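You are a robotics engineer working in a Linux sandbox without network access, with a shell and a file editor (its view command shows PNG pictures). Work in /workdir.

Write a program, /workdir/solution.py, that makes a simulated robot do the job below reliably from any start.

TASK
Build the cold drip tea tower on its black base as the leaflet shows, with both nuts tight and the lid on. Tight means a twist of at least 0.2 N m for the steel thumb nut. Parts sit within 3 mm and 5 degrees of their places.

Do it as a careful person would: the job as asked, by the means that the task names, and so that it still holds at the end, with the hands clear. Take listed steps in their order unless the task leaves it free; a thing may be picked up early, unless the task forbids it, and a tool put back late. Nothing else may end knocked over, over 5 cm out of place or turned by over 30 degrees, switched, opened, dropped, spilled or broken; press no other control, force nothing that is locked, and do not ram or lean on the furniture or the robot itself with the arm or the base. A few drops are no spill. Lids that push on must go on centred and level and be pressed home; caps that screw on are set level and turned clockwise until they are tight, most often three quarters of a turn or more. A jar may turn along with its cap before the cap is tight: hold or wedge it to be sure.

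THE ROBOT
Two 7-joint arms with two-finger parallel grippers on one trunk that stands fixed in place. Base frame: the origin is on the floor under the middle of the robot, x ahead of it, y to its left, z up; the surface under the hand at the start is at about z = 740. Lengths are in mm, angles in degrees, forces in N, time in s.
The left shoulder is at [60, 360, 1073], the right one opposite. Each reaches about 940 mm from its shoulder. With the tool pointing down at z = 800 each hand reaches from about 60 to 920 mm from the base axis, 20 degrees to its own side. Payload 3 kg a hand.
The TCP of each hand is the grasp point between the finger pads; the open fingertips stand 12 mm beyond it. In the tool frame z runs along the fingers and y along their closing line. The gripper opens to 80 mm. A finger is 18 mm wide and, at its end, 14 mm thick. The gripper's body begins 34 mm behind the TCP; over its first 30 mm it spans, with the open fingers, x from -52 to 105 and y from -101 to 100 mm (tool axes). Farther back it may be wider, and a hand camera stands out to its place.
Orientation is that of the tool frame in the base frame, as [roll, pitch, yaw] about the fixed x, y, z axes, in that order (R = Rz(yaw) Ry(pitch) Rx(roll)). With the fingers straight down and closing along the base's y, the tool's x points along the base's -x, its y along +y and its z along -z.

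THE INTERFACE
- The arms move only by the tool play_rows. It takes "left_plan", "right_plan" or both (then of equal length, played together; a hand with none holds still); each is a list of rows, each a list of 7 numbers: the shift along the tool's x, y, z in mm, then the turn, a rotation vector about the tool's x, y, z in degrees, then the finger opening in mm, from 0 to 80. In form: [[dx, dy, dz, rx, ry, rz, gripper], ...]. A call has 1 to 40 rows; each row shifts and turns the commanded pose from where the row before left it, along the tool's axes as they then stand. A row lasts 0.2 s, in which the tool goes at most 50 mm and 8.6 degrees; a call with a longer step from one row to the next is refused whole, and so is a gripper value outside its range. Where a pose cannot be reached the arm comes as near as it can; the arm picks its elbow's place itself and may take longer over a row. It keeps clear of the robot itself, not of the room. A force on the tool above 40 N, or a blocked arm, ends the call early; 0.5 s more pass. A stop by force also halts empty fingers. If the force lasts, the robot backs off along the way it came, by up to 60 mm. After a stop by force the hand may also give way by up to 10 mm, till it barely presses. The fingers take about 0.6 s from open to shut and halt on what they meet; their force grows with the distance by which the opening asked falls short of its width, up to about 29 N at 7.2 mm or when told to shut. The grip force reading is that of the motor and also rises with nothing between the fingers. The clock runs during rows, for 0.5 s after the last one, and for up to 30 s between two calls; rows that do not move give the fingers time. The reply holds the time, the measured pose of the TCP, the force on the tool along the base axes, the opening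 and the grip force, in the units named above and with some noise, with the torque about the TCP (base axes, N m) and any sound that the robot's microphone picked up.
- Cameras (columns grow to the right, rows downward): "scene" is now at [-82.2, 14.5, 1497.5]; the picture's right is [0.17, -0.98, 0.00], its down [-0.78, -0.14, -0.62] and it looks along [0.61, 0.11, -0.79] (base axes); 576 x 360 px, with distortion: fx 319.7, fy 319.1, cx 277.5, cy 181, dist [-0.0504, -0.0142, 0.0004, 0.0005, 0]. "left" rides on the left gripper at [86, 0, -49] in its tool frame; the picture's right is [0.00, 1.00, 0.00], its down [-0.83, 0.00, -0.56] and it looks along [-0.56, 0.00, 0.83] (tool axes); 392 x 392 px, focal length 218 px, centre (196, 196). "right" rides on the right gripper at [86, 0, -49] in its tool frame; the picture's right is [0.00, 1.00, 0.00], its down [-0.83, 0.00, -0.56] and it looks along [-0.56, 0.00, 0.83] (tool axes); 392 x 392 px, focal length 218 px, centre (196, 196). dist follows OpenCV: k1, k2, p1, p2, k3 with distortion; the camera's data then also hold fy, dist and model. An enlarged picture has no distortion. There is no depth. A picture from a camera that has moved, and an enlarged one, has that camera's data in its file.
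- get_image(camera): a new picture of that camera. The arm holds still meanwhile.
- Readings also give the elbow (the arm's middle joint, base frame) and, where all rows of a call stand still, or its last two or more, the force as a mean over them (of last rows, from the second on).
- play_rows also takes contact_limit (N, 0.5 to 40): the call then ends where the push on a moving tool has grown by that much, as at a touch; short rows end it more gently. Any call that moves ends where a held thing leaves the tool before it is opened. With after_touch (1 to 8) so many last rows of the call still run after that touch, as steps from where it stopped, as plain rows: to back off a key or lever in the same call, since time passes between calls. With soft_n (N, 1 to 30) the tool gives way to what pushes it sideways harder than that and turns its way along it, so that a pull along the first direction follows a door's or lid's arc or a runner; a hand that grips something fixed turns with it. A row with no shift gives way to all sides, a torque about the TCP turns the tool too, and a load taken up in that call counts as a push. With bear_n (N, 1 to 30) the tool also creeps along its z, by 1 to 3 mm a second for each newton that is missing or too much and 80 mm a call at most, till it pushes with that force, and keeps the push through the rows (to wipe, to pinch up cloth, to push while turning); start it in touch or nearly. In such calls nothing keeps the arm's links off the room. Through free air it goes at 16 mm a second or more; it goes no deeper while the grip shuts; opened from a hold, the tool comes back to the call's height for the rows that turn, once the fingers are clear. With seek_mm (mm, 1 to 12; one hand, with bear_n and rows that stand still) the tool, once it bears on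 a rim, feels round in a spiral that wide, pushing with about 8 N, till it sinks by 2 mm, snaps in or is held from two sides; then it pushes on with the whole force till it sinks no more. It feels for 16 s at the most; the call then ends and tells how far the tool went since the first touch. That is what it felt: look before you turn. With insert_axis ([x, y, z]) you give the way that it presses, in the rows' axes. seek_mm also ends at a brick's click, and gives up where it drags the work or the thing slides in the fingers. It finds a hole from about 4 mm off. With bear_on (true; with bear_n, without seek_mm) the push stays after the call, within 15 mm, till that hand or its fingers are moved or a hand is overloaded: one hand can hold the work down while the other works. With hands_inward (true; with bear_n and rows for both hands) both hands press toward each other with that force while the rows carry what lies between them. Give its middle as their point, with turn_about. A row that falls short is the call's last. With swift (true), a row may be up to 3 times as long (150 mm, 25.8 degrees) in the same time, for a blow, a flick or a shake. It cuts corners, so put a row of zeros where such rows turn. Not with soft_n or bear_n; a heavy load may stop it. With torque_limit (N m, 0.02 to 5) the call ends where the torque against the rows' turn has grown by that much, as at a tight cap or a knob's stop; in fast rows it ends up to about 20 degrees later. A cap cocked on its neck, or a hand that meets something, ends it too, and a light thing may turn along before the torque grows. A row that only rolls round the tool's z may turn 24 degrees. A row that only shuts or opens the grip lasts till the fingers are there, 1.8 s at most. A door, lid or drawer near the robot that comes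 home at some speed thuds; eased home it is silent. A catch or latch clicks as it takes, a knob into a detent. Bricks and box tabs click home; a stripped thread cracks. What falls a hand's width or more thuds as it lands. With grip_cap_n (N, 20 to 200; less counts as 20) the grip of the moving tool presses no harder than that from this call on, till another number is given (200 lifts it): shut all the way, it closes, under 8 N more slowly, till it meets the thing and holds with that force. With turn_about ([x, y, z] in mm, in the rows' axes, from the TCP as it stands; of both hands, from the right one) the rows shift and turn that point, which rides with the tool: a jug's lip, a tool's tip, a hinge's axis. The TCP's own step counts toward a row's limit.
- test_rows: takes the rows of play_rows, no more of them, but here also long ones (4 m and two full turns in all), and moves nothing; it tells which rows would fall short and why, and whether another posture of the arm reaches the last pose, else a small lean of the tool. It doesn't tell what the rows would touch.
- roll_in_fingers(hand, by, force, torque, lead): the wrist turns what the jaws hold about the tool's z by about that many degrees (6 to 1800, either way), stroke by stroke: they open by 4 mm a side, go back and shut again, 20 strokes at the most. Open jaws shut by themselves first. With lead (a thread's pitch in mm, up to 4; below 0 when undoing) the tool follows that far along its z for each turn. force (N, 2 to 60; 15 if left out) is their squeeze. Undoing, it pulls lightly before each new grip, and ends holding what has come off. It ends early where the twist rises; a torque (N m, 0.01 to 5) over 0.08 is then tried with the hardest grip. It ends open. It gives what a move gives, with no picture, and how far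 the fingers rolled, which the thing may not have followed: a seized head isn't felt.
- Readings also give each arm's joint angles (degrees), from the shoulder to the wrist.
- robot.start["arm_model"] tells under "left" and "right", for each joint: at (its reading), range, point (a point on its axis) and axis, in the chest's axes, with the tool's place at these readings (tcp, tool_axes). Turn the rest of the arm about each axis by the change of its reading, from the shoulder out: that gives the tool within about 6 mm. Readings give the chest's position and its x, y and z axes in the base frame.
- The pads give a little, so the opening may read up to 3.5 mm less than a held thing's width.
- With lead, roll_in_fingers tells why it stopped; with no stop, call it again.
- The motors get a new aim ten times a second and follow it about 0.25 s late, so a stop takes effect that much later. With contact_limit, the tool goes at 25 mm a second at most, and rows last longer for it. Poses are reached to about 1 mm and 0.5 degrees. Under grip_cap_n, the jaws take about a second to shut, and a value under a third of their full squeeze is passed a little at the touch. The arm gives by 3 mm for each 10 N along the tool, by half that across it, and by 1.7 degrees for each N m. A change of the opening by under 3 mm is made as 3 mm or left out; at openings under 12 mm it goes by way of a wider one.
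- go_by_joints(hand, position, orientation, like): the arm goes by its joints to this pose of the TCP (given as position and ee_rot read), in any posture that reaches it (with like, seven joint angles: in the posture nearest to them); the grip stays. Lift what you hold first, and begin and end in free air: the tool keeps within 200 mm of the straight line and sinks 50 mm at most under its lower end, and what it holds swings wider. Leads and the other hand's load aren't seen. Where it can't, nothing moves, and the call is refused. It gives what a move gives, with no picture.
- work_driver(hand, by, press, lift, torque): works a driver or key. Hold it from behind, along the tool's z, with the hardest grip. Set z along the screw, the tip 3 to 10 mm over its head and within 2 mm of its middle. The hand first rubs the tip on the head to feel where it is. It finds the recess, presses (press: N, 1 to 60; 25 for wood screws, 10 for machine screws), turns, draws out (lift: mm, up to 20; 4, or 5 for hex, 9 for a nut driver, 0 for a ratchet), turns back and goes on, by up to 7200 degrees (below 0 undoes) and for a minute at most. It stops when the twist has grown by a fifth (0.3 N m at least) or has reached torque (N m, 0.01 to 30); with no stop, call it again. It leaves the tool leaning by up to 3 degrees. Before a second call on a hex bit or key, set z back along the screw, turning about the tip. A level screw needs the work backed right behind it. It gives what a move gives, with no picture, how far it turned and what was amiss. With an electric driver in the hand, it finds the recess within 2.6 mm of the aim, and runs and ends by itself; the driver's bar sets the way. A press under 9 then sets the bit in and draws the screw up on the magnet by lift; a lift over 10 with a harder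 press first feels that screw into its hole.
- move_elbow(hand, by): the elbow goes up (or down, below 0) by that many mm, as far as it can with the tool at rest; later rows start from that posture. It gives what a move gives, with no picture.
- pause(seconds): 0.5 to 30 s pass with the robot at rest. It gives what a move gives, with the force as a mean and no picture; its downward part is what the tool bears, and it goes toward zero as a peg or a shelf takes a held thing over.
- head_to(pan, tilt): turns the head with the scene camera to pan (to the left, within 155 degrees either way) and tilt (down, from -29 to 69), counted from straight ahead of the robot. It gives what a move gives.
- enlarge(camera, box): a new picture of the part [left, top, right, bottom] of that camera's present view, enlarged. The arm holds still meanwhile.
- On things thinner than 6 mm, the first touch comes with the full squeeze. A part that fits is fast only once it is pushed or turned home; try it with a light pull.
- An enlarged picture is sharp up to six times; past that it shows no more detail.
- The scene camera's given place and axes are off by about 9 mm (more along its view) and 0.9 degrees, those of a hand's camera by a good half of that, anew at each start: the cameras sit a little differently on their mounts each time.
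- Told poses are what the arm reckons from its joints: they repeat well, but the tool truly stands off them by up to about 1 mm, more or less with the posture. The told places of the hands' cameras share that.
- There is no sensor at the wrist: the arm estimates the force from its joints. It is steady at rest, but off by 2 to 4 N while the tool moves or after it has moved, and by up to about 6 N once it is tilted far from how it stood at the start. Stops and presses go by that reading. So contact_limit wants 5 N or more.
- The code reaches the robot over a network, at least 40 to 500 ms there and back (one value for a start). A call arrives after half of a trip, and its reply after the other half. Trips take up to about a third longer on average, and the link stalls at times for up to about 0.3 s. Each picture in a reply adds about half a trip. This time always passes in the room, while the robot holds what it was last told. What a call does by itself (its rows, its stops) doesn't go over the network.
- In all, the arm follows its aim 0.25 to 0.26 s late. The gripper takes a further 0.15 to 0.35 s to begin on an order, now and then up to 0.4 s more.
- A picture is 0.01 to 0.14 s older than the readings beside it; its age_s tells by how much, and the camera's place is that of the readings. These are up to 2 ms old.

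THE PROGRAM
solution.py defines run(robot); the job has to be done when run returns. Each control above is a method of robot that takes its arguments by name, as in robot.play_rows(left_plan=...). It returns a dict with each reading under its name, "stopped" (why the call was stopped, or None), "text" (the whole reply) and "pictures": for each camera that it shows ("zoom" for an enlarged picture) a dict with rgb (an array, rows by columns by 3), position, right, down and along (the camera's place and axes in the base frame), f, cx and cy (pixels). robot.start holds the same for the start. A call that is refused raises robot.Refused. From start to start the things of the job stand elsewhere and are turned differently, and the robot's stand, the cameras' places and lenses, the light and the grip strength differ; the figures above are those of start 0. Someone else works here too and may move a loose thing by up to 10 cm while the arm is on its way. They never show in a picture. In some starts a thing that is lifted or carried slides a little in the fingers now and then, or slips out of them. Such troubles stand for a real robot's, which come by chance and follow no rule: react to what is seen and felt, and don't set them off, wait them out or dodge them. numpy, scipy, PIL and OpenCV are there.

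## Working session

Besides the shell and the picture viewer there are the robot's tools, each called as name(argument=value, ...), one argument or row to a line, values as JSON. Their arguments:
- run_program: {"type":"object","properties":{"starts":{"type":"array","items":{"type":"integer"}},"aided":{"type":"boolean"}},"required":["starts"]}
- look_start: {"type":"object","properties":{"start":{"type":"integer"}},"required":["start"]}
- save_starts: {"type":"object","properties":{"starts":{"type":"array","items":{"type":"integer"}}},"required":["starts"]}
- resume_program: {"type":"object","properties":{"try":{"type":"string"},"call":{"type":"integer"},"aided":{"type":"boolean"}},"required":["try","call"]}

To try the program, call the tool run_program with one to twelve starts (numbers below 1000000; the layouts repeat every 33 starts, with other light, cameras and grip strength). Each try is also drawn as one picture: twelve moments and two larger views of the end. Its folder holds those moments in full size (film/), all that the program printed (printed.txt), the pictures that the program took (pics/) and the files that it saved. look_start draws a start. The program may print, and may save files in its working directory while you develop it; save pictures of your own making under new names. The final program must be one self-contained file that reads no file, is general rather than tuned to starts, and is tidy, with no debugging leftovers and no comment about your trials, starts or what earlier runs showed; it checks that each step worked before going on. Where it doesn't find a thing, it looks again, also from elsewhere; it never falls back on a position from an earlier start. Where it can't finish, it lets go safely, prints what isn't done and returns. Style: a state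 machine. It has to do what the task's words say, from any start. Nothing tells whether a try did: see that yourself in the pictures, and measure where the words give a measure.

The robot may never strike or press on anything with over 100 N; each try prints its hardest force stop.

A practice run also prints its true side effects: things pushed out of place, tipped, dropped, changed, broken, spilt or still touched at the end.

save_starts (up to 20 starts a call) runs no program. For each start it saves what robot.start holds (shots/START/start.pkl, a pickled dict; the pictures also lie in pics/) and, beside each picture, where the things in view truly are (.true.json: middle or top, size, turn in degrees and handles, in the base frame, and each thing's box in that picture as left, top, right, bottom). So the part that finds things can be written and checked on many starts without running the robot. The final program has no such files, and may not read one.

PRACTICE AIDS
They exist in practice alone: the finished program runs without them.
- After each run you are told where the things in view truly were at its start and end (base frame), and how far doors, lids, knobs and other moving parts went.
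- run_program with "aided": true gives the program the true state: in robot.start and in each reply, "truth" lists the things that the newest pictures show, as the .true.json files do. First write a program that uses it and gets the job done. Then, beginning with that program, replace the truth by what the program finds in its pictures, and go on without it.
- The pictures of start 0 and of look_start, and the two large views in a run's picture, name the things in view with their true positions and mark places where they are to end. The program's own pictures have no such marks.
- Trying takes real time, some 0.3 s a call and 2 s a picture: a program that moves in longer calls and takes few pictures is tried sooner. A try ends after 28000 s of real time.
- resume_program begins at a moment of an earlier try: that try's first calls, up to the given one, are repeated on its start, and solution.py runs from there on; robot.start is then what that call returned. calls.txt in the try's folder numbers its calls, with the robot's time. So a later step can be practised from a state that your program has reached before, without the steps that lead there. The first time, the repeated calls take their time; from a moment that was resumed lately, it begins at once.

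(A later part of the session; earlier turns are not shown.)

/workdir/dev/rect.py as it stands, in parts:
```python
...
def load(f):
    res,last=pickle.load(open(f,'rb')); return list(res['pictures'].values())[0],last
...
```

```bash
cd /workdir && cat dev/h.py dev/t1.py && ls v runs runs/007_start1 | head -120 && head -40 truth_all.txt
```

```text
import numpy as np, pickle
from scipy.spatial.transform import Rotation as Rot
from PIL import Image
def R_of(rpy): return Rot.from_euler('xyz', rpy, degrees=True).as_matrix()
def Rz(a): return Rot.from_euler('z',a,degrees=True).as_matrix()
def Ry(a): return Rot.from_euler('y',a,degrees=True).as_matrix()
def Rx(a): return Rot.from_euler('x',a,degrees=True).as_matrix()
D=R_of([180,0,180])
CAM=np.array([86,0,-49.]); ALONG=np.array([-0.5616,0,0.8274])
class H:
    def __init__(s, robot): s.r=robot; s.last=robot.start; s.log=[]; s.g={'left':80,'right':80}
    def pose(s,h): return np.array(s.last[h+'_position']), R_of(s.last[h+'_ee_rot'])
    def move(s,h,p,R,g=None,step=40,**kw):
        if g is not None: s.g[h]=g
        p=np.array(p,float)
        p0,R0=s.pose(h)
        rv=Rot.from_matrix(R0.T@R).as_rotvec()
        n=int(max(np.ceil(np.linalg.norm(p-p0)/step),np.ceil(np.degrees(np.linalg.norm(rv))/7),1))
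        rows=[];Rc=R0
        for i in range(n):
            d=Rc.T@((p-p0)/n)
            rows.append([*d,*np.degrees(rv/n),s.g[h]]); Rc=Rc@Rot.from_rotvec(rv/n).as_matrix()
        rows=[[float(x) for x in r] for r in rows]
        s.last=s.r.play_rows(**{h+'_plan':rows},**kw)
        s.show(h,p)
    def show(s,h,p=None):
        L=s.last
        extra=[l for l in L['text'].split('\n') if not l.startswith(('t:','left_','right_','chest','head','left joints','right joints'))]
        print(L['t'],h,'' if p is None else np.round(p,1),L[h+'_position'],L[h+'_ee_rot'],'F',L[h+'_wrist_force'],'M',L[h+'_moment'],'w',L[h+'_gripper_width'],L[h+'_gripper_force'],L[h+'_joint angles'],L['stopped'],extra)
    def save(s,res,name):
        for c,p in res['pictures'].items():
            Image.fromarray(p['rgb']).save(f'{name}.png')
        pickle.dump((res,s.last),open(name+'.pkl','wb'))
    def aim(s,h,target,dist,yaw,tilt=0):
        R=Rz(yaw)@Ry(-tilt)@D
        s.move(h,np.array(target,float)-R@ALONG*dist-R@CAM,R)
    def shot(s,h,name,target=None,size=None):
        res=s.r.get_image(camera=h)
        if target is None: s.save(res,name); return
        s.save(res,name+'_full')
        p=res['pictures'][h]; d=np.array(target)-p['position']; z=d@p['along']
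        u=p['cx']+p['f']*(d@p['right'])/z; v=p['cy']+p['f']*(d@p['down'])/z
        r=max(33,size/2*p['f']/z)
        box=[int(max(0,u-r)),int(max(0,v-r)),int(min(392,u+r)),int(min(392,v+r))]
        s.save(s.r.enlarge(camera=h,box=box),name)
def truth(res):
    T={}
    for t in res['truth']:
        n=t['name']
        if n in T: n+='2'
        T[n]=t
    return T
def zoom(s,h,name,target,size):
    p,R=s.pose(h); c=p+R@CAM; al=R@ALONG; ri=R[:,1]; dn=np.cross(al,ri)
    d=np.array(target)-c; z=d@al
    u=196+218.3*(d@ri)/z; v=196+218.3*(d@dn)/z
    r=min(196,max(33,size/2*218.3/z))
    u=np.clip(u,r,392-r); v=np.clip(v,r,392-r)
    s.save(s.r.enlarge(camera=h,box=[int(u-r),int(v-r),int(u-r)+int(2*r),int(v-r)+int(2*r)]),name)
def rest(s,h,t=0.6):
    s.last=s.r.pause(seconds=t)
H.zoom=zoom; H.rest=rest
import pickle,json,time
exec(open('src/a_geometry.py').read()+open('src/b_shapes.py').read()+open('src/c_vision.py').read())
for i in range(33):
    s=pickle.load(open(f'shots/{i}/start.pkl','rb'))
    T={t['name']:t for t in json.load(open(f'shots/{i}/pics/000_scene.true.json'))['things']}
    cam=Camera(); v=View(s['pictures']['scene'],cam); t=time.time()
    c=Chart([v],[],cell=4.0); f=c.candidates(SHAPES['base'],2)
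    b=T['tea tower base']; l=T['tea tower leaflet']; g=c.candidates(SHAPES['leaflet'],1)
    print(i,np.round(cam.tints[-1],2),np.round(f[0].pose[:2,3]-b['centre'][:2]),round(wrapped(bearing(f[0].pose[:3,0])-b['yaw'],180)),[round(x.quality,2) for x in f],
      '| leaflet',np.round(g[0].pose[:2,3]-l['centre'][:2]),round(wrapped(bearing(g[0].pose[:3,0])-l['yaw'])),round(g[0].quality,2),round(time.time()-t,1))
runs:
003_start20
004_start0
005_start0
006_start0
007_start1
008_start0

runs/007_start1:
calls.txt
film
film.png
left0_base.pkl
left0_base.png
left0_ring.pkl
left0_ring.png
left10_base.pkl
left10_base.png
left10_ring.pkl
left10_ring.png
left11_base.pkl
left11_base.png
left11_ring.pkl
left11_ring.png
left12_base.pkl
left12_base.png
left12_ring.pkl
left12_ring.png
left13_base.pkl
left13_base.png
left13_ring.pkl
left13_ring.png
left1_base.pkl
left1_base.png
left1_ring.pkl
left1_ring.png
left2_base.pkl
left2_base.png
left2_ring.pkl
left2_ring.png
left3_base.pkl
left3_base.png
left3_ring.pkl
left3_ring.png
left4_base.pkl
left4_base.png
left4_ring.pkl
left4_ring.png
left5_base.pkl
left5_base.png
left5_ring.pkl
left5_ring.png
left6_base.pkl
left6_base.png
left6_ring.pkl
left6_ring.png
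left7_base.pkl
left7_base.png
left7_ring.pkl
left7_ring.png
left8_base.pkl
left8_base.png
left8_ring.pkl
left8_ring.png
left9_base.pkl
left9_base.png
left9_ring.pkl
left9_ring.png
left_flask0.pkl
left_flask0.png
left_flask1.pkl
left_flask1.png
left_green0.pkl
left_green0.png
left_green1.pkl
left_green1.png
left_lid0.pkl
left_lid0.png
left_lid1.pkl
left_lid1.png
left_nut0.pkl
left_nut0.png
left_nut1.pkl
left_nut1.png
pics
printed.txt
right0_base.pkl
right0_base.png
right0_ring.pkl
right0_ring.png
right10_base.pkl
right10_base.png
right10_ring.pkl
right10_ring.png
right11_base.pkl
right11_base.png
right11_ring.pkl
right11_ring.png
right12_base.pkl
right12_base.png
right12_ring.pkl
right12_ring.png
right13_base.pkl
right13_base.png
right13_ring.pkl
right13_ring.png
right1_base.pkl
right1_base.png
right1_ring.pkl
right1_ring.png
right2_base.pkl
right2_base.png
right2_ring.pkl
right2_ring.png
right3_base.pkl
right3_base.png
right3_ring.pkl
right3_ring.png
right4_base.pkl
right4_base.png
0 [433.8, 365.0, 1033.4] [481.5, -60.7, 1002.8] [10.0, 52.0]
     tea tower base [459.0, 181.0, 852.0] [180.0, 120.0, 224.0] 8.0 0 [740.0, 964.0]
     amber tea flask [665.0, 319.0, 773.0] [56.0, 56.0, 66.0] 128.0 0 [740.0, 806.0]
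     green leaf glass [815.0, 232.0, 778.0] [52.0, 52.0, 76.0] 8.0 0 [740.0, 816.0]
     blue water glass [275.0, 245.0, 786.0] [58.0, 58.0, 92.0] -36.0 0 [740.0, 832.0]
     dark lower shelf [627.0, 156.0, 747.0] [164.0, 58.0, 14.0] 96.0 0 [740.0, 754.0]
     pale upper shelf [800.0, -11.0, 747.0] [164.0, 58.0, 14.0] -167.0 0 [740.0, 754.0]
     leaf sieve [295.0, 127.0, 769.0] [44.0, 44.0, 58.0] -129.0 0 [740.0, 798.0]
     wooden tower lid [513.0, -10.0, 756.0] [59.0, 59.0, 32.0] 109.0 0 [740.0, 772.0]
     steel thumb nut [717.0, 172.0, 748.0] [26.0, 26.0, 16.0] -129.0 0 [740.0, 756.0]
     steel thumb nut [432.0, 52.0, 748.0] [26.0, 26.0, 16.0] 73.0 0 [740.0, 756.0]
     tea tower leaflet [681.0, 489.0, 873.0] [420.0, 193.0, 265.0] 3.0 0 [740.0, 1005.0]
1 [556.3, 296.9, 1093.8] [502.9, -189.4, 1067.7] [7.6, 48.5]
     tea tower base [550.0, 49.0, 852.0] [180.0, 120.0, 224.0] -3.0 0 [740.0, 964.0]
     amber tea flask [794.0, 163.0, 773.0] [56.0, 56.0, 66.0] -74.0 0 [740.0, 806.0]
     green leaf glass [926.0, 177.0, 778.0] [52.0, 52.0, 76.0] -168.0 0 [740.0, 816.0]
     blue water glass [393.0, 46.0, 786.0] [58.0, 58.0, 92.0] -19.0 0 [740.0, 832.0]
     dark lower shelf [693.0, 81.0, 747.0] [164.0, 58.0, 14.0] 89.0 0 [740.0, 754.0]
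     pale upper shelf [798.0, 1.0, 747.0] [164.0, 58.0, 14.0] 102.0 0 [740.0, 754.0]
     leaf sieve [401.0, -183.0, 769.0] [44.0, 44.0, 58.0] -70.0 0 [740.0, 798.0]
     wooden tower lid [461.0, 170.0, 756.0] [59.0, 59.0, 32.0] 129.0 0 [740.0, 772.0]
     steel thumb nut [585.0, 180.0, 748.0] [26.0, 26.0, 16.0] 160.0 0 [740.0, 756.0]
     steel thumb nut [721.0, -62.0, 748.0] [26.0, 26.0, 16.0] -105.0 0 [740.0, 756.0]
     tea tower leaflet [756.0, 346.0, 873.0] [420.0, 193.0, 265.0] 5.0 0 [740.0, 1005.0]
2 [526.5, 319.9, 1037.2] [512.8, -143.6, 1060.9] [0.6, 50.5]
     tea tower base [591.0, 14.0, 852.0] [180.0, 120.0, 224.0] 93.0 0 [740.0, 964.0]
     amber tea flask [734.0, 10.0, 773.0] [56.0, 56.0, 66.0] 170.0 0 [740.0, 806.0]
     green leaf glass [911.0, 116.0, 778.0] [52.0, 52.0, 76.0] 148.0 0 [740.0, 816.0]
     blue water glass [419.0, 54.0, 786.0] [58.0, 58.0, 92.0] 164.0 0 [740.0, 832.0]
     dark lower shelf [590.0, -198.0, 747.0] [164.0, 58.0, 14.0] 167.0 0 [740.0, 754.0]
     pale upper shelf [788.0, -131.0, 747.0] [164.0, 58.0, 14.0] -178.0 0 [740.0, 754.0]
     leaf sieve [374.0, 265.0, 769.0] [44.0, 44.0, 58.0] 117.0 0 [740.0, 798.0]
     wooden tower lid [319.0, 84.0, 756.0] [59.0, 59.0, 32.0] 0.0 0 [740.0, 772.0]
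     steel thumb nut [455.0, 172.0, 748.0] [26.0, 26.0, 16.0] -39.0 0 [740.0, 756.0]
     steel thumb nut [677.0, 153.0, 748.0] [26.0, 26.0, 16.0] 88.0 0 [740.0, 756.0]
     tea tower leaflet [639.0, 354.0, 873.0] [420.0, 193.0, 265.0] -1.0 0 [740.0, 1005.0]
3 [636.3, 273.3, 1043.9] [560.1, -266.7, 1081.0] [-6.7, 52.5]
     tea tower base [481.0, -12.0, 852.0] [180.0, 120.0, 224.0] 8.0 0 [740.0, 964.0]
     amber tea flask [864.0, -19.0, 773.0] [56.0, 56.0, 66.0] -96.0 0 [740.0, 806.0]
     green leaf glass [839.0, 98.0, 778.0] [52.0, 52.0, 76.0] 33.0 0 [740.0, 816.0]
```

View /workdir/start0/pics/000_scene.png

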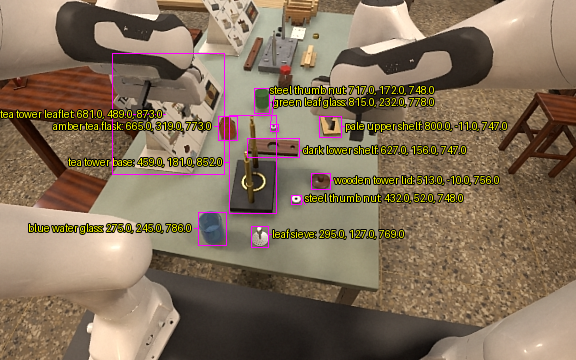

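```bash
cd /workdir && python3 -c "
import pickle,pprint
s=pickle.load(open('shots/0/start.pkl','rb'))
print(s.keys())
pprint.pprint(s['arm_model'],width=160,compact=True)
print(s['text'][:1500])
for k,v in s['pictures'].items(): print(k,{a:(b if a!='rgb' else b.shape) for a,b in v.items()})
"; cat dev/e4.py; ls runs/008_start0 runs/006_start0 runs/005_start0 runs/004_start0 | head -120; ls v
```

```text
dict_keys(['stopped', 'text', 't', 'left_position', 'left_ee_rot', 'left_wrist_force', 'left_moment', 'left_gripper_width', 'left_gripper_force', 'left_joint angles', 'left_elbow', 'right_position', 'right_ee_rot', 'right_wrist_force', 'right_moment', 'right_gripper_width', 'right_gripper_force', 'right_joint angles', 'right_elbow', 'chest position', 'chest axes', 'head pan, tilt', 'pictures', 'arm_model'])
{'left': {'at': [-4.64, -28.33, 3.79, 152.85, 2.19, 55.48, -2.52],
          'axis': [[0.0, 0.0, -1.0], [-0.0809, 0.9967, 0.0], [0.473, 0.0384, -0.8802], [-0.0227, 0.9993, 0.0314], [-0.8227, -0.0365, 0.5673],
                   [-0.0444, 0.999, -0.0001], [0.0006, 0.0001, 1.0]],
          'point': [[60.0, 360.0, 0.0], [60.0, 360.0, 0.0], [-89.5, 347.9, 278.2], [-16.8, 348.3, 317.2], [346.0, 361.3, 167.3], [346.0, 361.3, 167.3],
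                    [433.8, 365.1, 60.2]],
          'range': [[-164.0, 164.0], [-99.0, 99.0], [-164.0, 164.0], [6.0, 174.0], [-164.0, 164.0], [-33.0, 179.0], [-209.0, 119.0]],
          'slides': [False, False, False, False, False, False, False],
          'tcp': [433.8, 365.1, -39.8],
          'tool_axes': [[-1.0, -0.0005, 0.0006], [-0.0005, 1.0, -0.0001], [-0.0006, -0.0001, -1.0]]},
 'right': {'at': [29.73, -0.51, 5.67, 129.86, 0.07, 50.65, 35.37],
           'axis': [[0.0, 0.0, 1.0], [-0.4959, 0.8684, 0.0], [-0.0077, -0.0044, 1.0], [-0.5793, 0.8151, -0.0009], [0.6306, 0.4475, -0.6341],
                    [-0.5787, 0.8156, 0.0001], [-0.0001, 0.0001, -1.0]],
           'point': [[60.0, -360.0, 0.0], [60.0, -360.0, 0.0], [57.6, -361.4, 316.0], [124.8, -313.6, 316.7], [409.6, -111.4, 137.0], [409.6, -111.4, 137.0],
                     [481.3, -60.5, 30.0]],
           'range': [[-164.0, 164.0], [-99.0, 99.0], [-164.0, 164.0], [6.0, 174.0], [-164.0, 164.0], [-33.0, 179.0], [-209.0, 119.0]],
           'slides': [False, False, False, False, False, False, False],
           'tcp': [481.3, -60.5, -70.0],
           'tool_axes': [[-1.0, 0.0002, 0.0001], [0.0002, 1.0, 0.0001], [-0.0001, 0.0001, -1.0]]}}
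t: 0.0
left_position: [433.8, 365.0, 1033.4]
left_ee_rot: [-180.0, 0.0, 180.0]
left_wrist_force: [0.0, 0.0, 0.0]
left_moment: [0.0, 0.0, 0.0]
left_gripper_width: 80.0
left_gripper_force: 0.0
left_joint angles: [-4.6, -28.3, 3.8, 152.9, 2.2, 55.5, -2.5]
left_elbow: [-16.9, 348.1, 1390.0]
right_position: [481.5, -60.7, 1002.8]
right_ee_rot: [180.0, 0.0, 180.0]
right_wrist_force: [0.0, 0.0, 0.0]
right_moment: [0.0, 0.0, 0.0]
right_gripper_width: 80.0
right_gripper_force: 0.0
right_joint angles: [29.7, -0.5, 5.7, 129.9, 0.1, 50.6, 35.4]
right_elbow: [125.0, -314.1, 1389.8]
chest position: [-0.2, 0.1, 1073.3]
chest axes: [[1.0, -0.0002, 0.0], [0.0002, 1.0, 0.0], [0.0, 0.0, 1.0]]
head pan, tilt: [10.0, 52.0]
scene {'position': array([ -82.2,   14.5, 1497.5]), 'right': array([ 0.1742, -0.9847,  0.    ]), 'down': array([-0.7758, -0.1373, -0.6159]), 'along': array([ 0.6065,  0.1073, -0.7878]), 'f': 319.7, 'cx': 277.5, 'cy': 181.0, 'fy': 319.1, 'dist': array([-0.0504, -0.0142,  0.0004,  0.0005,  0.    ]), 'model': 'radial', 'age_s': 0.034, 'rgb': (360, 576, 3)}
right {'position': array([ 395.1,  -59.9, 1052.3]), 'right': array([-4.0e-04,  1.0e+00,  1.2e-03]), 'down': array([ 8.273e-01, -3.000e-04,  5.618e-01]), 'along': array([ 0.5618,  0.0011, -0.8273]), 'f': 218.3, 'cx': 196.0, 'cy': 196.0, 'age_s': 0.023, 'rgb': (392, 392, 3)}
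left {'position': array([ 348.2,  364.4, 1082.8]), 'right': array([-8.e-04,  1.e+00,  7.e-04]), 'down': array([8.276e-01, 3.000e-04, 5.614e-01]), 'along': array([ 0.5614,  0.0009, -0.8276]), 'f': 218.3, 'cx': 196.0, 'cy': 196.0, 'age_s': 0.042, 'rgb': (392, 392, 3)}
def run(robot):
    h=H(robot)
    h.move('left',[330,520,1150.],D)
    cp,cR=h.pose('right')
    def rows(p,R,n,**kw):
        nonlocal cp,cR
        rv=Rot.from_matrix(cR.T@R).as_rotvec(); out=[]; Rc=cR
        for i in range(n):
            out.append([float(x) for x in (*(Rc.T@((p-cp)/n)),*np.degrees(rv/n),80)]); Rc=Rc@Rot.from_rotvec(rv/n).as_matrix()
        h.last=robot.play_rows(right_plan=out,**kw); cp,cR=p.copy(),R
    def err(tag,p,R):
        mp,mR=h.pose('right'); e=mp-p; w=Rot.from_matrix(mR@R.T).as_rotvec()
        print(tag,h.last['t'],np.round(e,1),np.round(np.degrees(w),2),h.last['right_wrist_force'],h.last['stopped']); return e,w
    for P,yaw in (([600,-200,1000],30),([450,-250,1000],-40),([700,-250,950],100)):
        p=np.array(P,float); R=Rz(yaw)@D
        rows(p,R,20); e,w=err('arrive',p,R)
        for i in range(4):
            rows(cp-e,Rot.from_rotvec(-w).as_matrix()@cR,2); e,w=err(' fix',p,R)
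        for i in range(4):
            p=p-[0,0,8]; rows(cp-[0,0,8],cR,2,contact_limit=6); e,w=err(' down',p,R)
        for i in range(5):
            p=p-[0,0,4]; rows(cp-[0,0,4]-e,Rot.from_rotvec(-0.7*w).as_matrix()@cR,2,contact_limit=6); e,w=err(' down+fix',p,R)
        for i in range(3):
            p=p-[0,0,0]; rows(cp-e*0.7,cR,1); e,w=err(' fix pos',p,R)
        p=p-[0,0,60]; rows(cp-[0,0,60],cR,12,contact_limit=6); e,w=err(' long down',p,R)
    h.show('right')
    h.last=robot.move_elbow(hand='right',by=100); h.show('right'); print(h.last['right_elbow'])
    h.move('right',[600,-250,1050],Rz(-100)@D); print(h.last['right_elbow'])
    h.last=robot.move_elbow(hand='right',by=100); h.show('right'); print(h.last['right_elbow'])
    h.move('right',[600,-300,1050],Rz(-130)@D); print(h.last['right_elbow'])
    h.move('right',[600,-300,1050],Rz(0)@D); print(h.last['right_elbow'])
    h.last=robot.move_elbow(hand='right',by=100); h.show('right'); print(h.last['right_elbow'])
    h.move('right',[600,-360,1050],Rz(100)@D)
    h.move('right',[600,-360,1050],Rz(180)@D)
    R=Ry(-45)@Rz(180)@D
    h.move('right',[850,-360,880],R)
    for x in (900,930,945,955,960,965,970):
        h.move('right',[x,-360,803],R); print(h.last['right_elbow'])
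    h.move('right',[955,-360,830],R)
    h.move('right',[850,-360,900],R)
    h.move('right',[600,-360,1050],Rz(170)@D)
    h.last=robot.go_by_joints(hand='right',position=[600,-300,1050],orientation=[180,0,180],like=[6,0,0,110,0,70,6]); h.show('right')
    print(h.last['text'])
runs/004_start0:
calls.txt
film
film.png
leaf.pkl
leaf_right.png
pics
printed.txt
solution.py
z0.pkl
z0_zoom.png
z1.pkl
z1_zoom.png
z2.pkl
z2_zoom.png
z3.pkl
z3_zoom.png
z4.pkl
z4_zoom.png
z5.pkl
z5_zoom.png

runs/005_start0:
base_side.pkl
base_side.png
base_top.pkl
base_top.png
base_top_full.pkl
base_top_full.png
blue_side.pkl
blue_side.png
blue_side_full.pkl
blue_side_full.png
calls.txt
dark_top.pkl
dark_top.png
dark_top_full.pkl
dark_top_full.png
film
film.png
flask_side.pkl
flask_side.png
flask_side_full.pkl
flask_side_full.png
green_side.pkl
green_side.png
green_side_full.pkl
green_side_full.png
lid_side.pkl
lid_side.png
lid_side_full.pkl
lid_side_full.png
nut_side.pkl
nut_side.png
nut_side_full.pkl
nut_side_full.png
pale_top.pkl
pale_top.png
pale_top_full.pkl
pale_top_full.png
pics
post-1_mid.pkl
post-1_mid.png
post-1_mid_full.pkl
post-1_mid_full.png
post-1_top.pkl
post-1_top.png
post-1_top_full.pkl
post-1_top_full.png
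post1_mid.pkl
post1_mid.png
post1_mid_full.pkl
post1_mid_full.png
post1_top.pkl
post1_top.png
post1_top_full.pkl
post1_top_full.png
post_foot.pkl
post_foot.png
post_foot_full.pkl
post_foot_full.png
printed.txt
ring.pkl
ring.png
ring_full.pkl
ring_full.png
sieve_side.pkl
sieve_side.png
sieve_side_full.pkl
sieve_side_full.png
solution.py

runs/006_start0:
calls.txt
film
film.png
fing0.pkl
fing0.png
fing0_full.pkl
fing0_full.png
fing1.pkl
fing1.png
fing1_full.pkl
fing1_full.png
fing2.pkl
fing2.png
fing2_full.pkl
fing2_full.png
fing3.pkl
fing3.png
fing3_full.pkl
fing3_full.png
fing4.pkl
fing4.png
fing4_full.pkl
fing4_full.png
hand0.pkl
hand0.png
hand0_full.pkl
hand0_full.png
ba_blue.png
ba_dark.png
ba_flask.png
ba_green.png
ba_left.png
ba_nut.png
ba_nut2.png
ba_pale.png
ba_right.png
leaf.png
m.png
m2.png
par_best_left.pkl
par_best_right.pkl
par_cam_left.pkl
par_cam_right.pkl
par_tool_left.pkl
par_tool_right.pkl
scenes0.png
scenes1.png
scenes2.png
```

```bash
cd /workdir && cat solution.py | tail -60; cut -c1-260 runs/008_start0/printed.txt | head -70
```

```text
def truth(res):
    T={}
    for t in res['truth']:
        n=t['name']
        if n in T: n+='2'
        T[n]=t
    return T
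def zoom(s,h,name,target,size):
    p,R=s.pose(h); c=p+R@CAM; al=R@ALONG; ri=R[:,1]; dn=np.cross(al,ri)
    d=np.array(target)-c; z=d@al
    u=196+218.3*(d@ri)/z; v=196+218.3*(d@dn)/z
    r=min(196,max(33,size/2*218.3/z))
    u=np.clip(u,r,392-r); v=np.clip(v,r,392-r)
    s.save(s.r.enlarge(camera=h,box=[int(u-r),int(v-r),int(u-r)+int(2*r),int(v-r)+int(2*r)]),name)
def rest(s,h,t=0.6):
    s.last=s.r.pause(seconds=t)
H.zoom=zoom; H.rest=rest
def run(robot):
    h=H(robot)
    h.move('left',[330,520,1150.],D)
    cp,cR=h.pose('right')
    def rows(p,R,n,**kw):
        nonlocal cp,cR
        rv=Rot.from_matrix(cR.T@R).as_rotvec(); out=[]; Rc=cR
        for i in range(n):
            out.append([float(x) for x in (*(Rc.T@((p-cp)/n)),*np.degrees(rv/n),80)]); Rc=Rc@Rot.from_rotvec(rv/n).as_matrix()
        h.last=robot.play_rows(right_plan=out,**kw); cp,cR=p.copy(),R
    def err(tag,p,R):
        mp,mR=h.pose('right'); e=mp-p; w=Rot.from_matrix(mR@R.T).as_rotvec()
        print(tag,h.last['t'],np.round(e,1),np.round(np.degrees(w),2),h.last['right_wrist_force'],h.last['stopped']); return e,w
    for P,yaw in (([600,-200,1000],30),([450,-250,1000],-40),([700,-250,950],100)):
        p=np.array(P,float); R=Rz(yaw)@D
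        rows(p,R,20); e,w=err('arrive',p,R)
        for i in range(4):
            rows(cp-e,Rot.from_rotvec(-w).as_matrix()@cR,2); e,w=err(' fix',p,R)
        for i in range(4):
            p=p-[0,0,8]; rows(cp-[0,0,8],cR,2,contact_limit=6); e,w=err(' down',p,R)
        for i in range(5):
            p=p-[0,0,4]; rows(cp-[0,0,4]-e,Rot.from_rotvec(-0.7*w).as_matrix()@cR,2,contact_limit=6); e,w=err(' down+fix',p,R)
        for i in range(3):
            p=p-[0,0,0]; rows(cp-e*0.7,cR,1); e,w=err(' fix pos',p,R)
        p=p-[0,0,60]; rows(cp-[0,0,60],cR,12,contact_limit=6); e,w=err(' long down',p,R)
    h.show('right')
    h.last=robot.move_elbow(hand='right',by=100); h.show('right'); print(h.last['right_elbow'])
    h.move('right',[600,-250,1050],Rz(-100)@D); print(h.last['right_elbow'])
    h.last=robot.move_elbow(hand='right',by=100); h.show('right'); print(h.last['right_elbow'])
    h.move('right',[600,-300,1050],Rz(-130)@D); print(h.last['right_elbow'])
    h.move('right',[600,-300,1050],Rz(0)@D); print(h.last['right_elbow'])
    h.last=robot.move_elbow(hand='right',by=100); h.show('right'); print(h.last['right_elbow'])
    h.move('right',[600,-360,1050],Rz(100)@D)
    h.move('right',[600,-360,1050],Rz(180)@D)
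    R=Ry(-45)@Rz(180)@D
    h.move('right',[850,-360,880],R)
    for x in (900,930,945,955,960,965,970):
        h.move('right',[x,-360,803],R); print(h.last['right_elbow'])
    h.move('right',[955,-360,830],R)
    h.move('right',[850,-360,900],R)
    h.move('right',[600,-360,1050],Rz(170)@D)
    h.last=robot.go_by_joints(hand='right',position=[600,-300,1050],orientation=[180,0,180],like=[6,0,0,110,0,70,6]); h.show('right')
    print(h.last['text'])
1.9 left [ 330.  520. 1150.] [329.6, 520.1, 1150.0] [-179.8, 0.1, -180.0] F [-0.8, -1.1, -0.9] M [0.04, -0.13, 0.04] w 80.0 0.0 [-15.2, -46.6, -11.9, 146.9, -8.6, 79.1, -21.8] None []
arrive 6.7 [-0.2 -0.1  0.5] [-0.01  0.22 -0.1 ] [-0.5, 2.2, 0.1] None
 fix 7.9 [-0.3  0.1  0.9] [ 0.11 -0.4  -0.2 ] [0.6, 1.8, -0.1] None
 fix 9.1 [-0.4  0.3 -0.6] [-0.01  0.22  0.3 ] [-2.7, 0.9, 0.1] None
 fix 10.4 [0.5 0.5 0. ] [ 0.04  0.14 -0.2 ] [-1.5, 1.3, -0.9] None
 fix 11.6 [-0.1 -0.9 -0.2] [ 0.01 -0.22  0.2 ] [1.0, 2.2, -0.1] None
 down 12.8 [ 0.1 -0.9  0.1] [ 0.1  -0.17  0.2 ] [0.8, 0.7, 2.2] None
 down 14.0 [ 0.5 -1.  -0.1] [ 0.01 -0.22  0.2 ] [0.3, 1.2, 0.2] None
 down 15.2 [ 0.2 -0.9 -0.2] [ 0.01 -0.22  0.2 ] [-0.2, 2.0, 1.0] None
 down 16.4 [ 0.5 -0.6  0.1] [ 0.01 -0.22  0.2 ] [-0.3, 1.5, 2.3] None
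 down+fix 17.6 [-0.3  0.1  0. ] [ 0.01 -0.22  0.2 ] [0.0, 1.5, 2.2] None
 down+fix 18.9 [0.  0.2 0.3] [-0.01  0.22  0.2 ] [-1.2, 2.6, 3.1] None
 down+fix 20.1 [ 0.1 -0.8 -0.3] [-0.01  0.22 -0.3 ] [-0.5, 1.8, 1.4] None
 down+fix 21.3 [-0.3  0.5  0. ] [ 0.01 -0.22  0.2 ] [-1.1, 0.7, 1.1] None
 down+fix 22.5 [ 0.1  0.5 -0.5] [-0.01  0.22 -0.3 ] [-0.1, 1.5, 0.0] None
 fix pos 23.5 [ 0.3 -0.6  1.1] [-0.01  0.22 -0.3 ] [-0.3, 2.7, 0.8] None
 fix pos 24.5 [ 0.1  0.4 -0.3] [-0.01  0.22 -0.3 ] [0.6, 1.9, 0.2] None
 fix pos 25.5 [ 0.1  0.4 -0.1] [-0.01  0.22 -0.3 ] [0.5, 1.8, 0.2] None
 long down 28.7 [-0.2 -0.4 -0.1] [-0.01  0.22 -0.3 ] [-0.8, 1.7, 1.3] None
arrive 33.6 [-0.3 -0.3  1.2] [ 0.08 -0.06 -0.2 ] [-0.1, 1.6, -0.6] None
 fix 34.9 [-0.1  0.   0.7] [-0.  -0.  -0.1] [0.9, 0.7, -0.3] None
 fix 36.1 [-0.1  0.8  0.8] [-0.   0.   0.4] [0.3, 1.0, -0.6] None
 fix 37.3 [-0.3 -0.2 -0.4] [-0.  -0.  -0.1] [-1.0, 0.7, -1.0] None
 fix 38.6 [ 0.8 -0.2 -0.3] [-0.  -0.  -0.1] [-1.0, 0.8, -0.2] None
 down 39.8 [ 0.8 -0.1 -0.7] [-0.  -0.  -0.1] [-0.5, -0.5, 1.7] None
 down 41.0 [ 0.2 -0.2 -0.1] [ 0.08 -0.06 -0.1 ] [-2.2, 1.9, 0.6] None
 down 42.2 [ 0.4 -0.3 -0.8] [-0.  -0.  -0.1] [-1.3, 1.4, 2.1] None
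 down 43.4 [ 0.4 -0.1 -0.2] [ 0.08 -0.06 -0.1 ] [0.4, 1.6, 0.5] None
 down+fix 44.7 [ 0.  -0.3  0. ] [-0.  -0.  -0.1] [0.2, 0.7, 0.7] None
 down+fix 45.9 [ 0.2 -0.4 -0.2] [-0.  -0.  -0.1] [1.2, 0.1, 1.0] None
 down+fix 47.1 [ 0.   0.7 -0.1] [-0.  -0.  -0.1] [-0.5, -0.4, 1.3] None
 down+fix 48.3 [ 0.3 -0.3  0. ] [ 0.  -0.   0.5] [-0.9, -1.0, 1.4] None
 down+fix 49.5 [-0.5  0.5 -0.3] [-0.   0.  -0.1] [-0.8, 1.0, 2.1] None
 fix pos 50.6 [-0.8  0.   0. ] [-0.   0.  -0.1] [-1.4, 0.4, 1.3] None
 fix pos 51.6 [ 0.4 -0.1  0.1] [-0.   0.  -0.1] [-2.3, 0.8, 1.7] None
 fix pos 52.6 [ 0.4 -0.1  0.1] [-0.   0.  -0.1] [-2.5, 0.6, 1.8] None
 long down 55.8 [ 0.4  0.  -0.3] [-0.   0.  -0.1] [-0.7, 0.2, 1.6] None
arrive 60.6 [-0.2  0.4  2.2] [0.05 0.31 0.1 ] [-1.3, 2.1, 1.1] None
 fix 61.8 [-0.3 -0.7  0.2] [ 0.15 -0.28 -0.1 ] [-0.7, 1.2, 1.9] None
 fix 63.0 [ 0.6  0.7 -0.1] [ 0.15 -0.28 -0.1 ] [-0.2, 1.2, 0.7] None
 fix 64.3 [-0.5 -0.3 -0.1] [-0.43  0.13 -0.1 ] [-0.9, 1.0, 2.0] None
 fix 65.5 [-0.5 -0.4  0. ] [ 0.06  0.21 -0.1 ] [-1.0, 1.2, 1.7] None
 down 66.7 [-0.2 -0.1  0.1] [ 0.06  0.21 -0.1 ] [-0.8, 0.4, 2.2] None
 down 68.0 [-0.5 -0.1  0.1] [ 0.06  0.21 -0.1 ] [-0.6, 0.9, 2.8] None
 down 69.2 [0. 0. 0.] [ 0.06  0.21 -0.1 ] [-1.0, 1.4, 1.9] None
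 down 70.4 [-0.2 -0.2  0.2] [ 0.06  0.21 -0.1 ] [-0.5, 1.0, 1.3] None
 down+fix 71.6 [-0.1 -0.1  0.1] [ 0.06  0.21 -0.1 ] [-1.4, 1.4, 1.8] None
 down+fix 72.8 [ 0.1  0.1 -0.7] [ 0.12 -0.08  0.3 ] [0.3, 1.6, 2.0] None
 down+fix 74.0 [ 0.2 -0.1 -0.2] [ 0.12 -0.08  0.3 ] [-0.8, 1.2, 1.9] None
 down+fix 75.3 [0.2 0.8 0.2] [-0.16 -0.23 -0.1 ] [-0.5, 0.5, 0.9] None
 down+fix 76.5 [-0.2 -0.6  0. ] [-0.16 -0.23 -0.1 ] [-1.3, 1.7, 2.3] None
 fix pos 77.6 [-0.6  0.3  0. ] [-0.16 -0.23 -0.1 ] [-1.5, 0.9, 2.1] None
 fix pos 78.6 [-0.2 -0.8  0. ] [-0.16 -0.23 -0.1 ] [-1.3, 1.7, 2.1] None
 fix pos 79.6 [ 0.4  0.5 -0.1] [-0.16 -0.23 -0.1 ] [-2.4, 0.3, 0.9] None
 long down 82.8 [0.6 0.7 0.5] [-0.16 -0.23 -0.1 ] [-0.4, 0.9, 1.5] None
82.8 right  [700.6, -249.3, 838.5] [-179.8, -0.2, -80.1] F [-0.4, 0.9, 1.5] M [-0.03, -0.01, -0.1] w 80.0 0.0 [6.7, 35.2, 3.4, 104.4, -3.4, 40.3, -87.9] None []
83.9 right  [700.5, -249.4, 838.3] [-179.8, -0.2, -80.1] F [-0.6, 0.8, 1.9] M [-0.01, -0.03, -0.1] w 80.0 0.0 [6.7, 35.2, 3.4, 104.4, -3.4, 40.3, -87.9] None ['right hand out of reach, approached as far as the arm can: row 1']
[307.1, -326.1, 1283.9]
90.3 right [ 600. -250. 1050.] [599.8, -249.6, 1049.2] [-179.9, -0.1, 80.0] F [0.4, 0.1, 0.5] M [0.09, 0.03, 0.09] w 80.0 0.1 [-65.2, 63.0, 100.9, 114.6, -61.0, 87.9, -208.5] None []
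[249.1, -574.9, 1229.8]
91.4 right  [599.8, -249.7, 1049.2] [-179.8, -0.1, 80.0] F [0.5, 0.2, 0.5] M [0.09, 0.03, 0.09] w 80.0 0.1 [-65.2, 63.0, 100.9, 114.6, -61.0, 87.9, -208.5] None ['right hand out of reach, approached as far as the arm can: row 1']
[249.1, -574.9, 1229.8]
94.0 right [ 600. -300. 1050.] [601.0, -301.0, 1051.4] [-179.9, 0.0, 49.9] F [-1.3, 0.8, 0.9] M [0.06, -0.11, -0.09] w 80.0 0.1 [-72.6, 59.3, 100.5, 116.1, -58.0, 85.2, -184.9] None []
[216.0, -587.9, 1246.8]
96.1 right [ 600. -300. 1050.] [599.7, -301.1, 1050.6] [-179.9, 0.0, 83.0] F [-1.8, 1.5, 1.0] M [-0.05, -0.2, -0.06] w 80.0 0.0 [-58.5, 98.8, 118.6, 114.0, -86.4, 119.6, -208.7] None ['right hand out of reach, approached as far as the arm can: row 6 (row 6: jo
[288.3, -593.1, 1063.9]
97.2 right  [600.0, -301.2, 1051.6] [-179.9, 0.1, 83.0] F [-1.1, 1.5, 0.7] M [-0.04, -0.11, -0.06] w 80.0 0.1 [-58.4, 98.6, 118.6, 113.9, -86.3, 119.6, -208.7] None ['right hand out of reach, approached as far as the arm can: row 1']
[287.9, -592.9, 1064.9]
102.8 right [ 600. -360. 1050.] [600.1, -359.8, 1048.5] [-179.9, 0.2, -79.9] F [-1.1, 1.8, 1.4] M [-0.01, -0.18, 0.0] w 80.0 0.0 [-77.4, 67.9, 103.5, 116.5, -64.2, 91.2, -58.0] None []
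106.1 right [ 600. -360. 1050.] [600.0, -360.3, 1050.1] [180.0, 0.1, 0.0] F [-1.0, 2.2, -1.2] M [-0.14, 0.04, -0.05] w 80.0 0.2 [-74.5, 77.0, 107.2, 115.6, -70.6, 99.4, -135.3] None []
```

```bash
cd /workdir && cat dev/mont.py; python3 dev/mont.py v/m.png 4 380 runs/005_start0/base_side.png runs/005_start0/base_top.png runs/005_start0/green_side.png runs/005_start0/blue_side.png runs/005_start0/flask_side.png runs/005_start0/sieve_side.png runs/005_start0/lid_side.png runs/005_start0/nut_side.png runs/005_start0/dark_top.png runs/005_start0/pale_top.png runs/005_start0/post1_top.png runs/005_start0/ring.png; ls runs/006_start0
```

```text
import sys
from PIL import Image, ImageDraw
def mont(files,out,cols=4,size=392):
    rows=(len(files)+cols-1)//cols
    W=Image.new('RGB',(cols*size,rows*size))
    for k,f in enumerate(files):
        im=Image.open(f).convert('RGB'); s=size/max(im.size); im=im.resize((int(im.width*s),int(im.height*s)),Image.LANCZOS)
        ImageDraw.Draw(im).text((3,3),f.split('/')[-1],fill=(255,255,0))
        W.paste(im,((k%cols)*size,(k//cols)*size))
    W.save(out)
if __name__=='__main__':
    mont(sys.argv[4:],sys.argv[1],int(sys.argv[2]),int(sys.argv[3]))
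calls.txt
film
film.png
fing0.pkl
fing0.png
fing0_full.pkl
fing0_full.png
fing1.pkl
fing1.png
fing1_full.pkl
fing1_full.png
fing2.pkl
fing2.png
fing2_full.pkl
fing2_full.png
fing3.pkl
fing3.png
fing3_full.pkl
fing3_full.png
fing4.pkl
fing4.png
fing4_full.pkl
fing4_full.png
hand0.pkl
hand0.png
hand0_full.pkl
hand0_full.png
hand1.pkl
hand1.png
hand1_full.pkl
hand1_full.png
hand2.pkl
hand2.png
hand2_full.pkl
hand2_full.png
hand3.pkl
hand3.png
hand3_full.pkl
hand3_full.png
hand4.pkl
hand4.png
hand4_full.pkl
hand4_full.png
own0.pkl
own0.png
own1.pkl
own1.png
own2.pkl
own2.png
own3.pkl
own3.png
own4.pkl
own4.png
ownl0.pkl
ownl0.png
ownl1.pkl
ownl1.png
ownl2.pkl
ownl2.png
ownl3.pkl
ownl3.png
ownl4.pkl
ownl4.png
ownr0.pkl
ownr0.png
ownr1.pkl
ownr1.png
ownr2.pkl
ownr2.png
ownr3.pkl
ownr3.png
ownr4.pkl
ownr4.png
pics
printed.txt
solution.py
```

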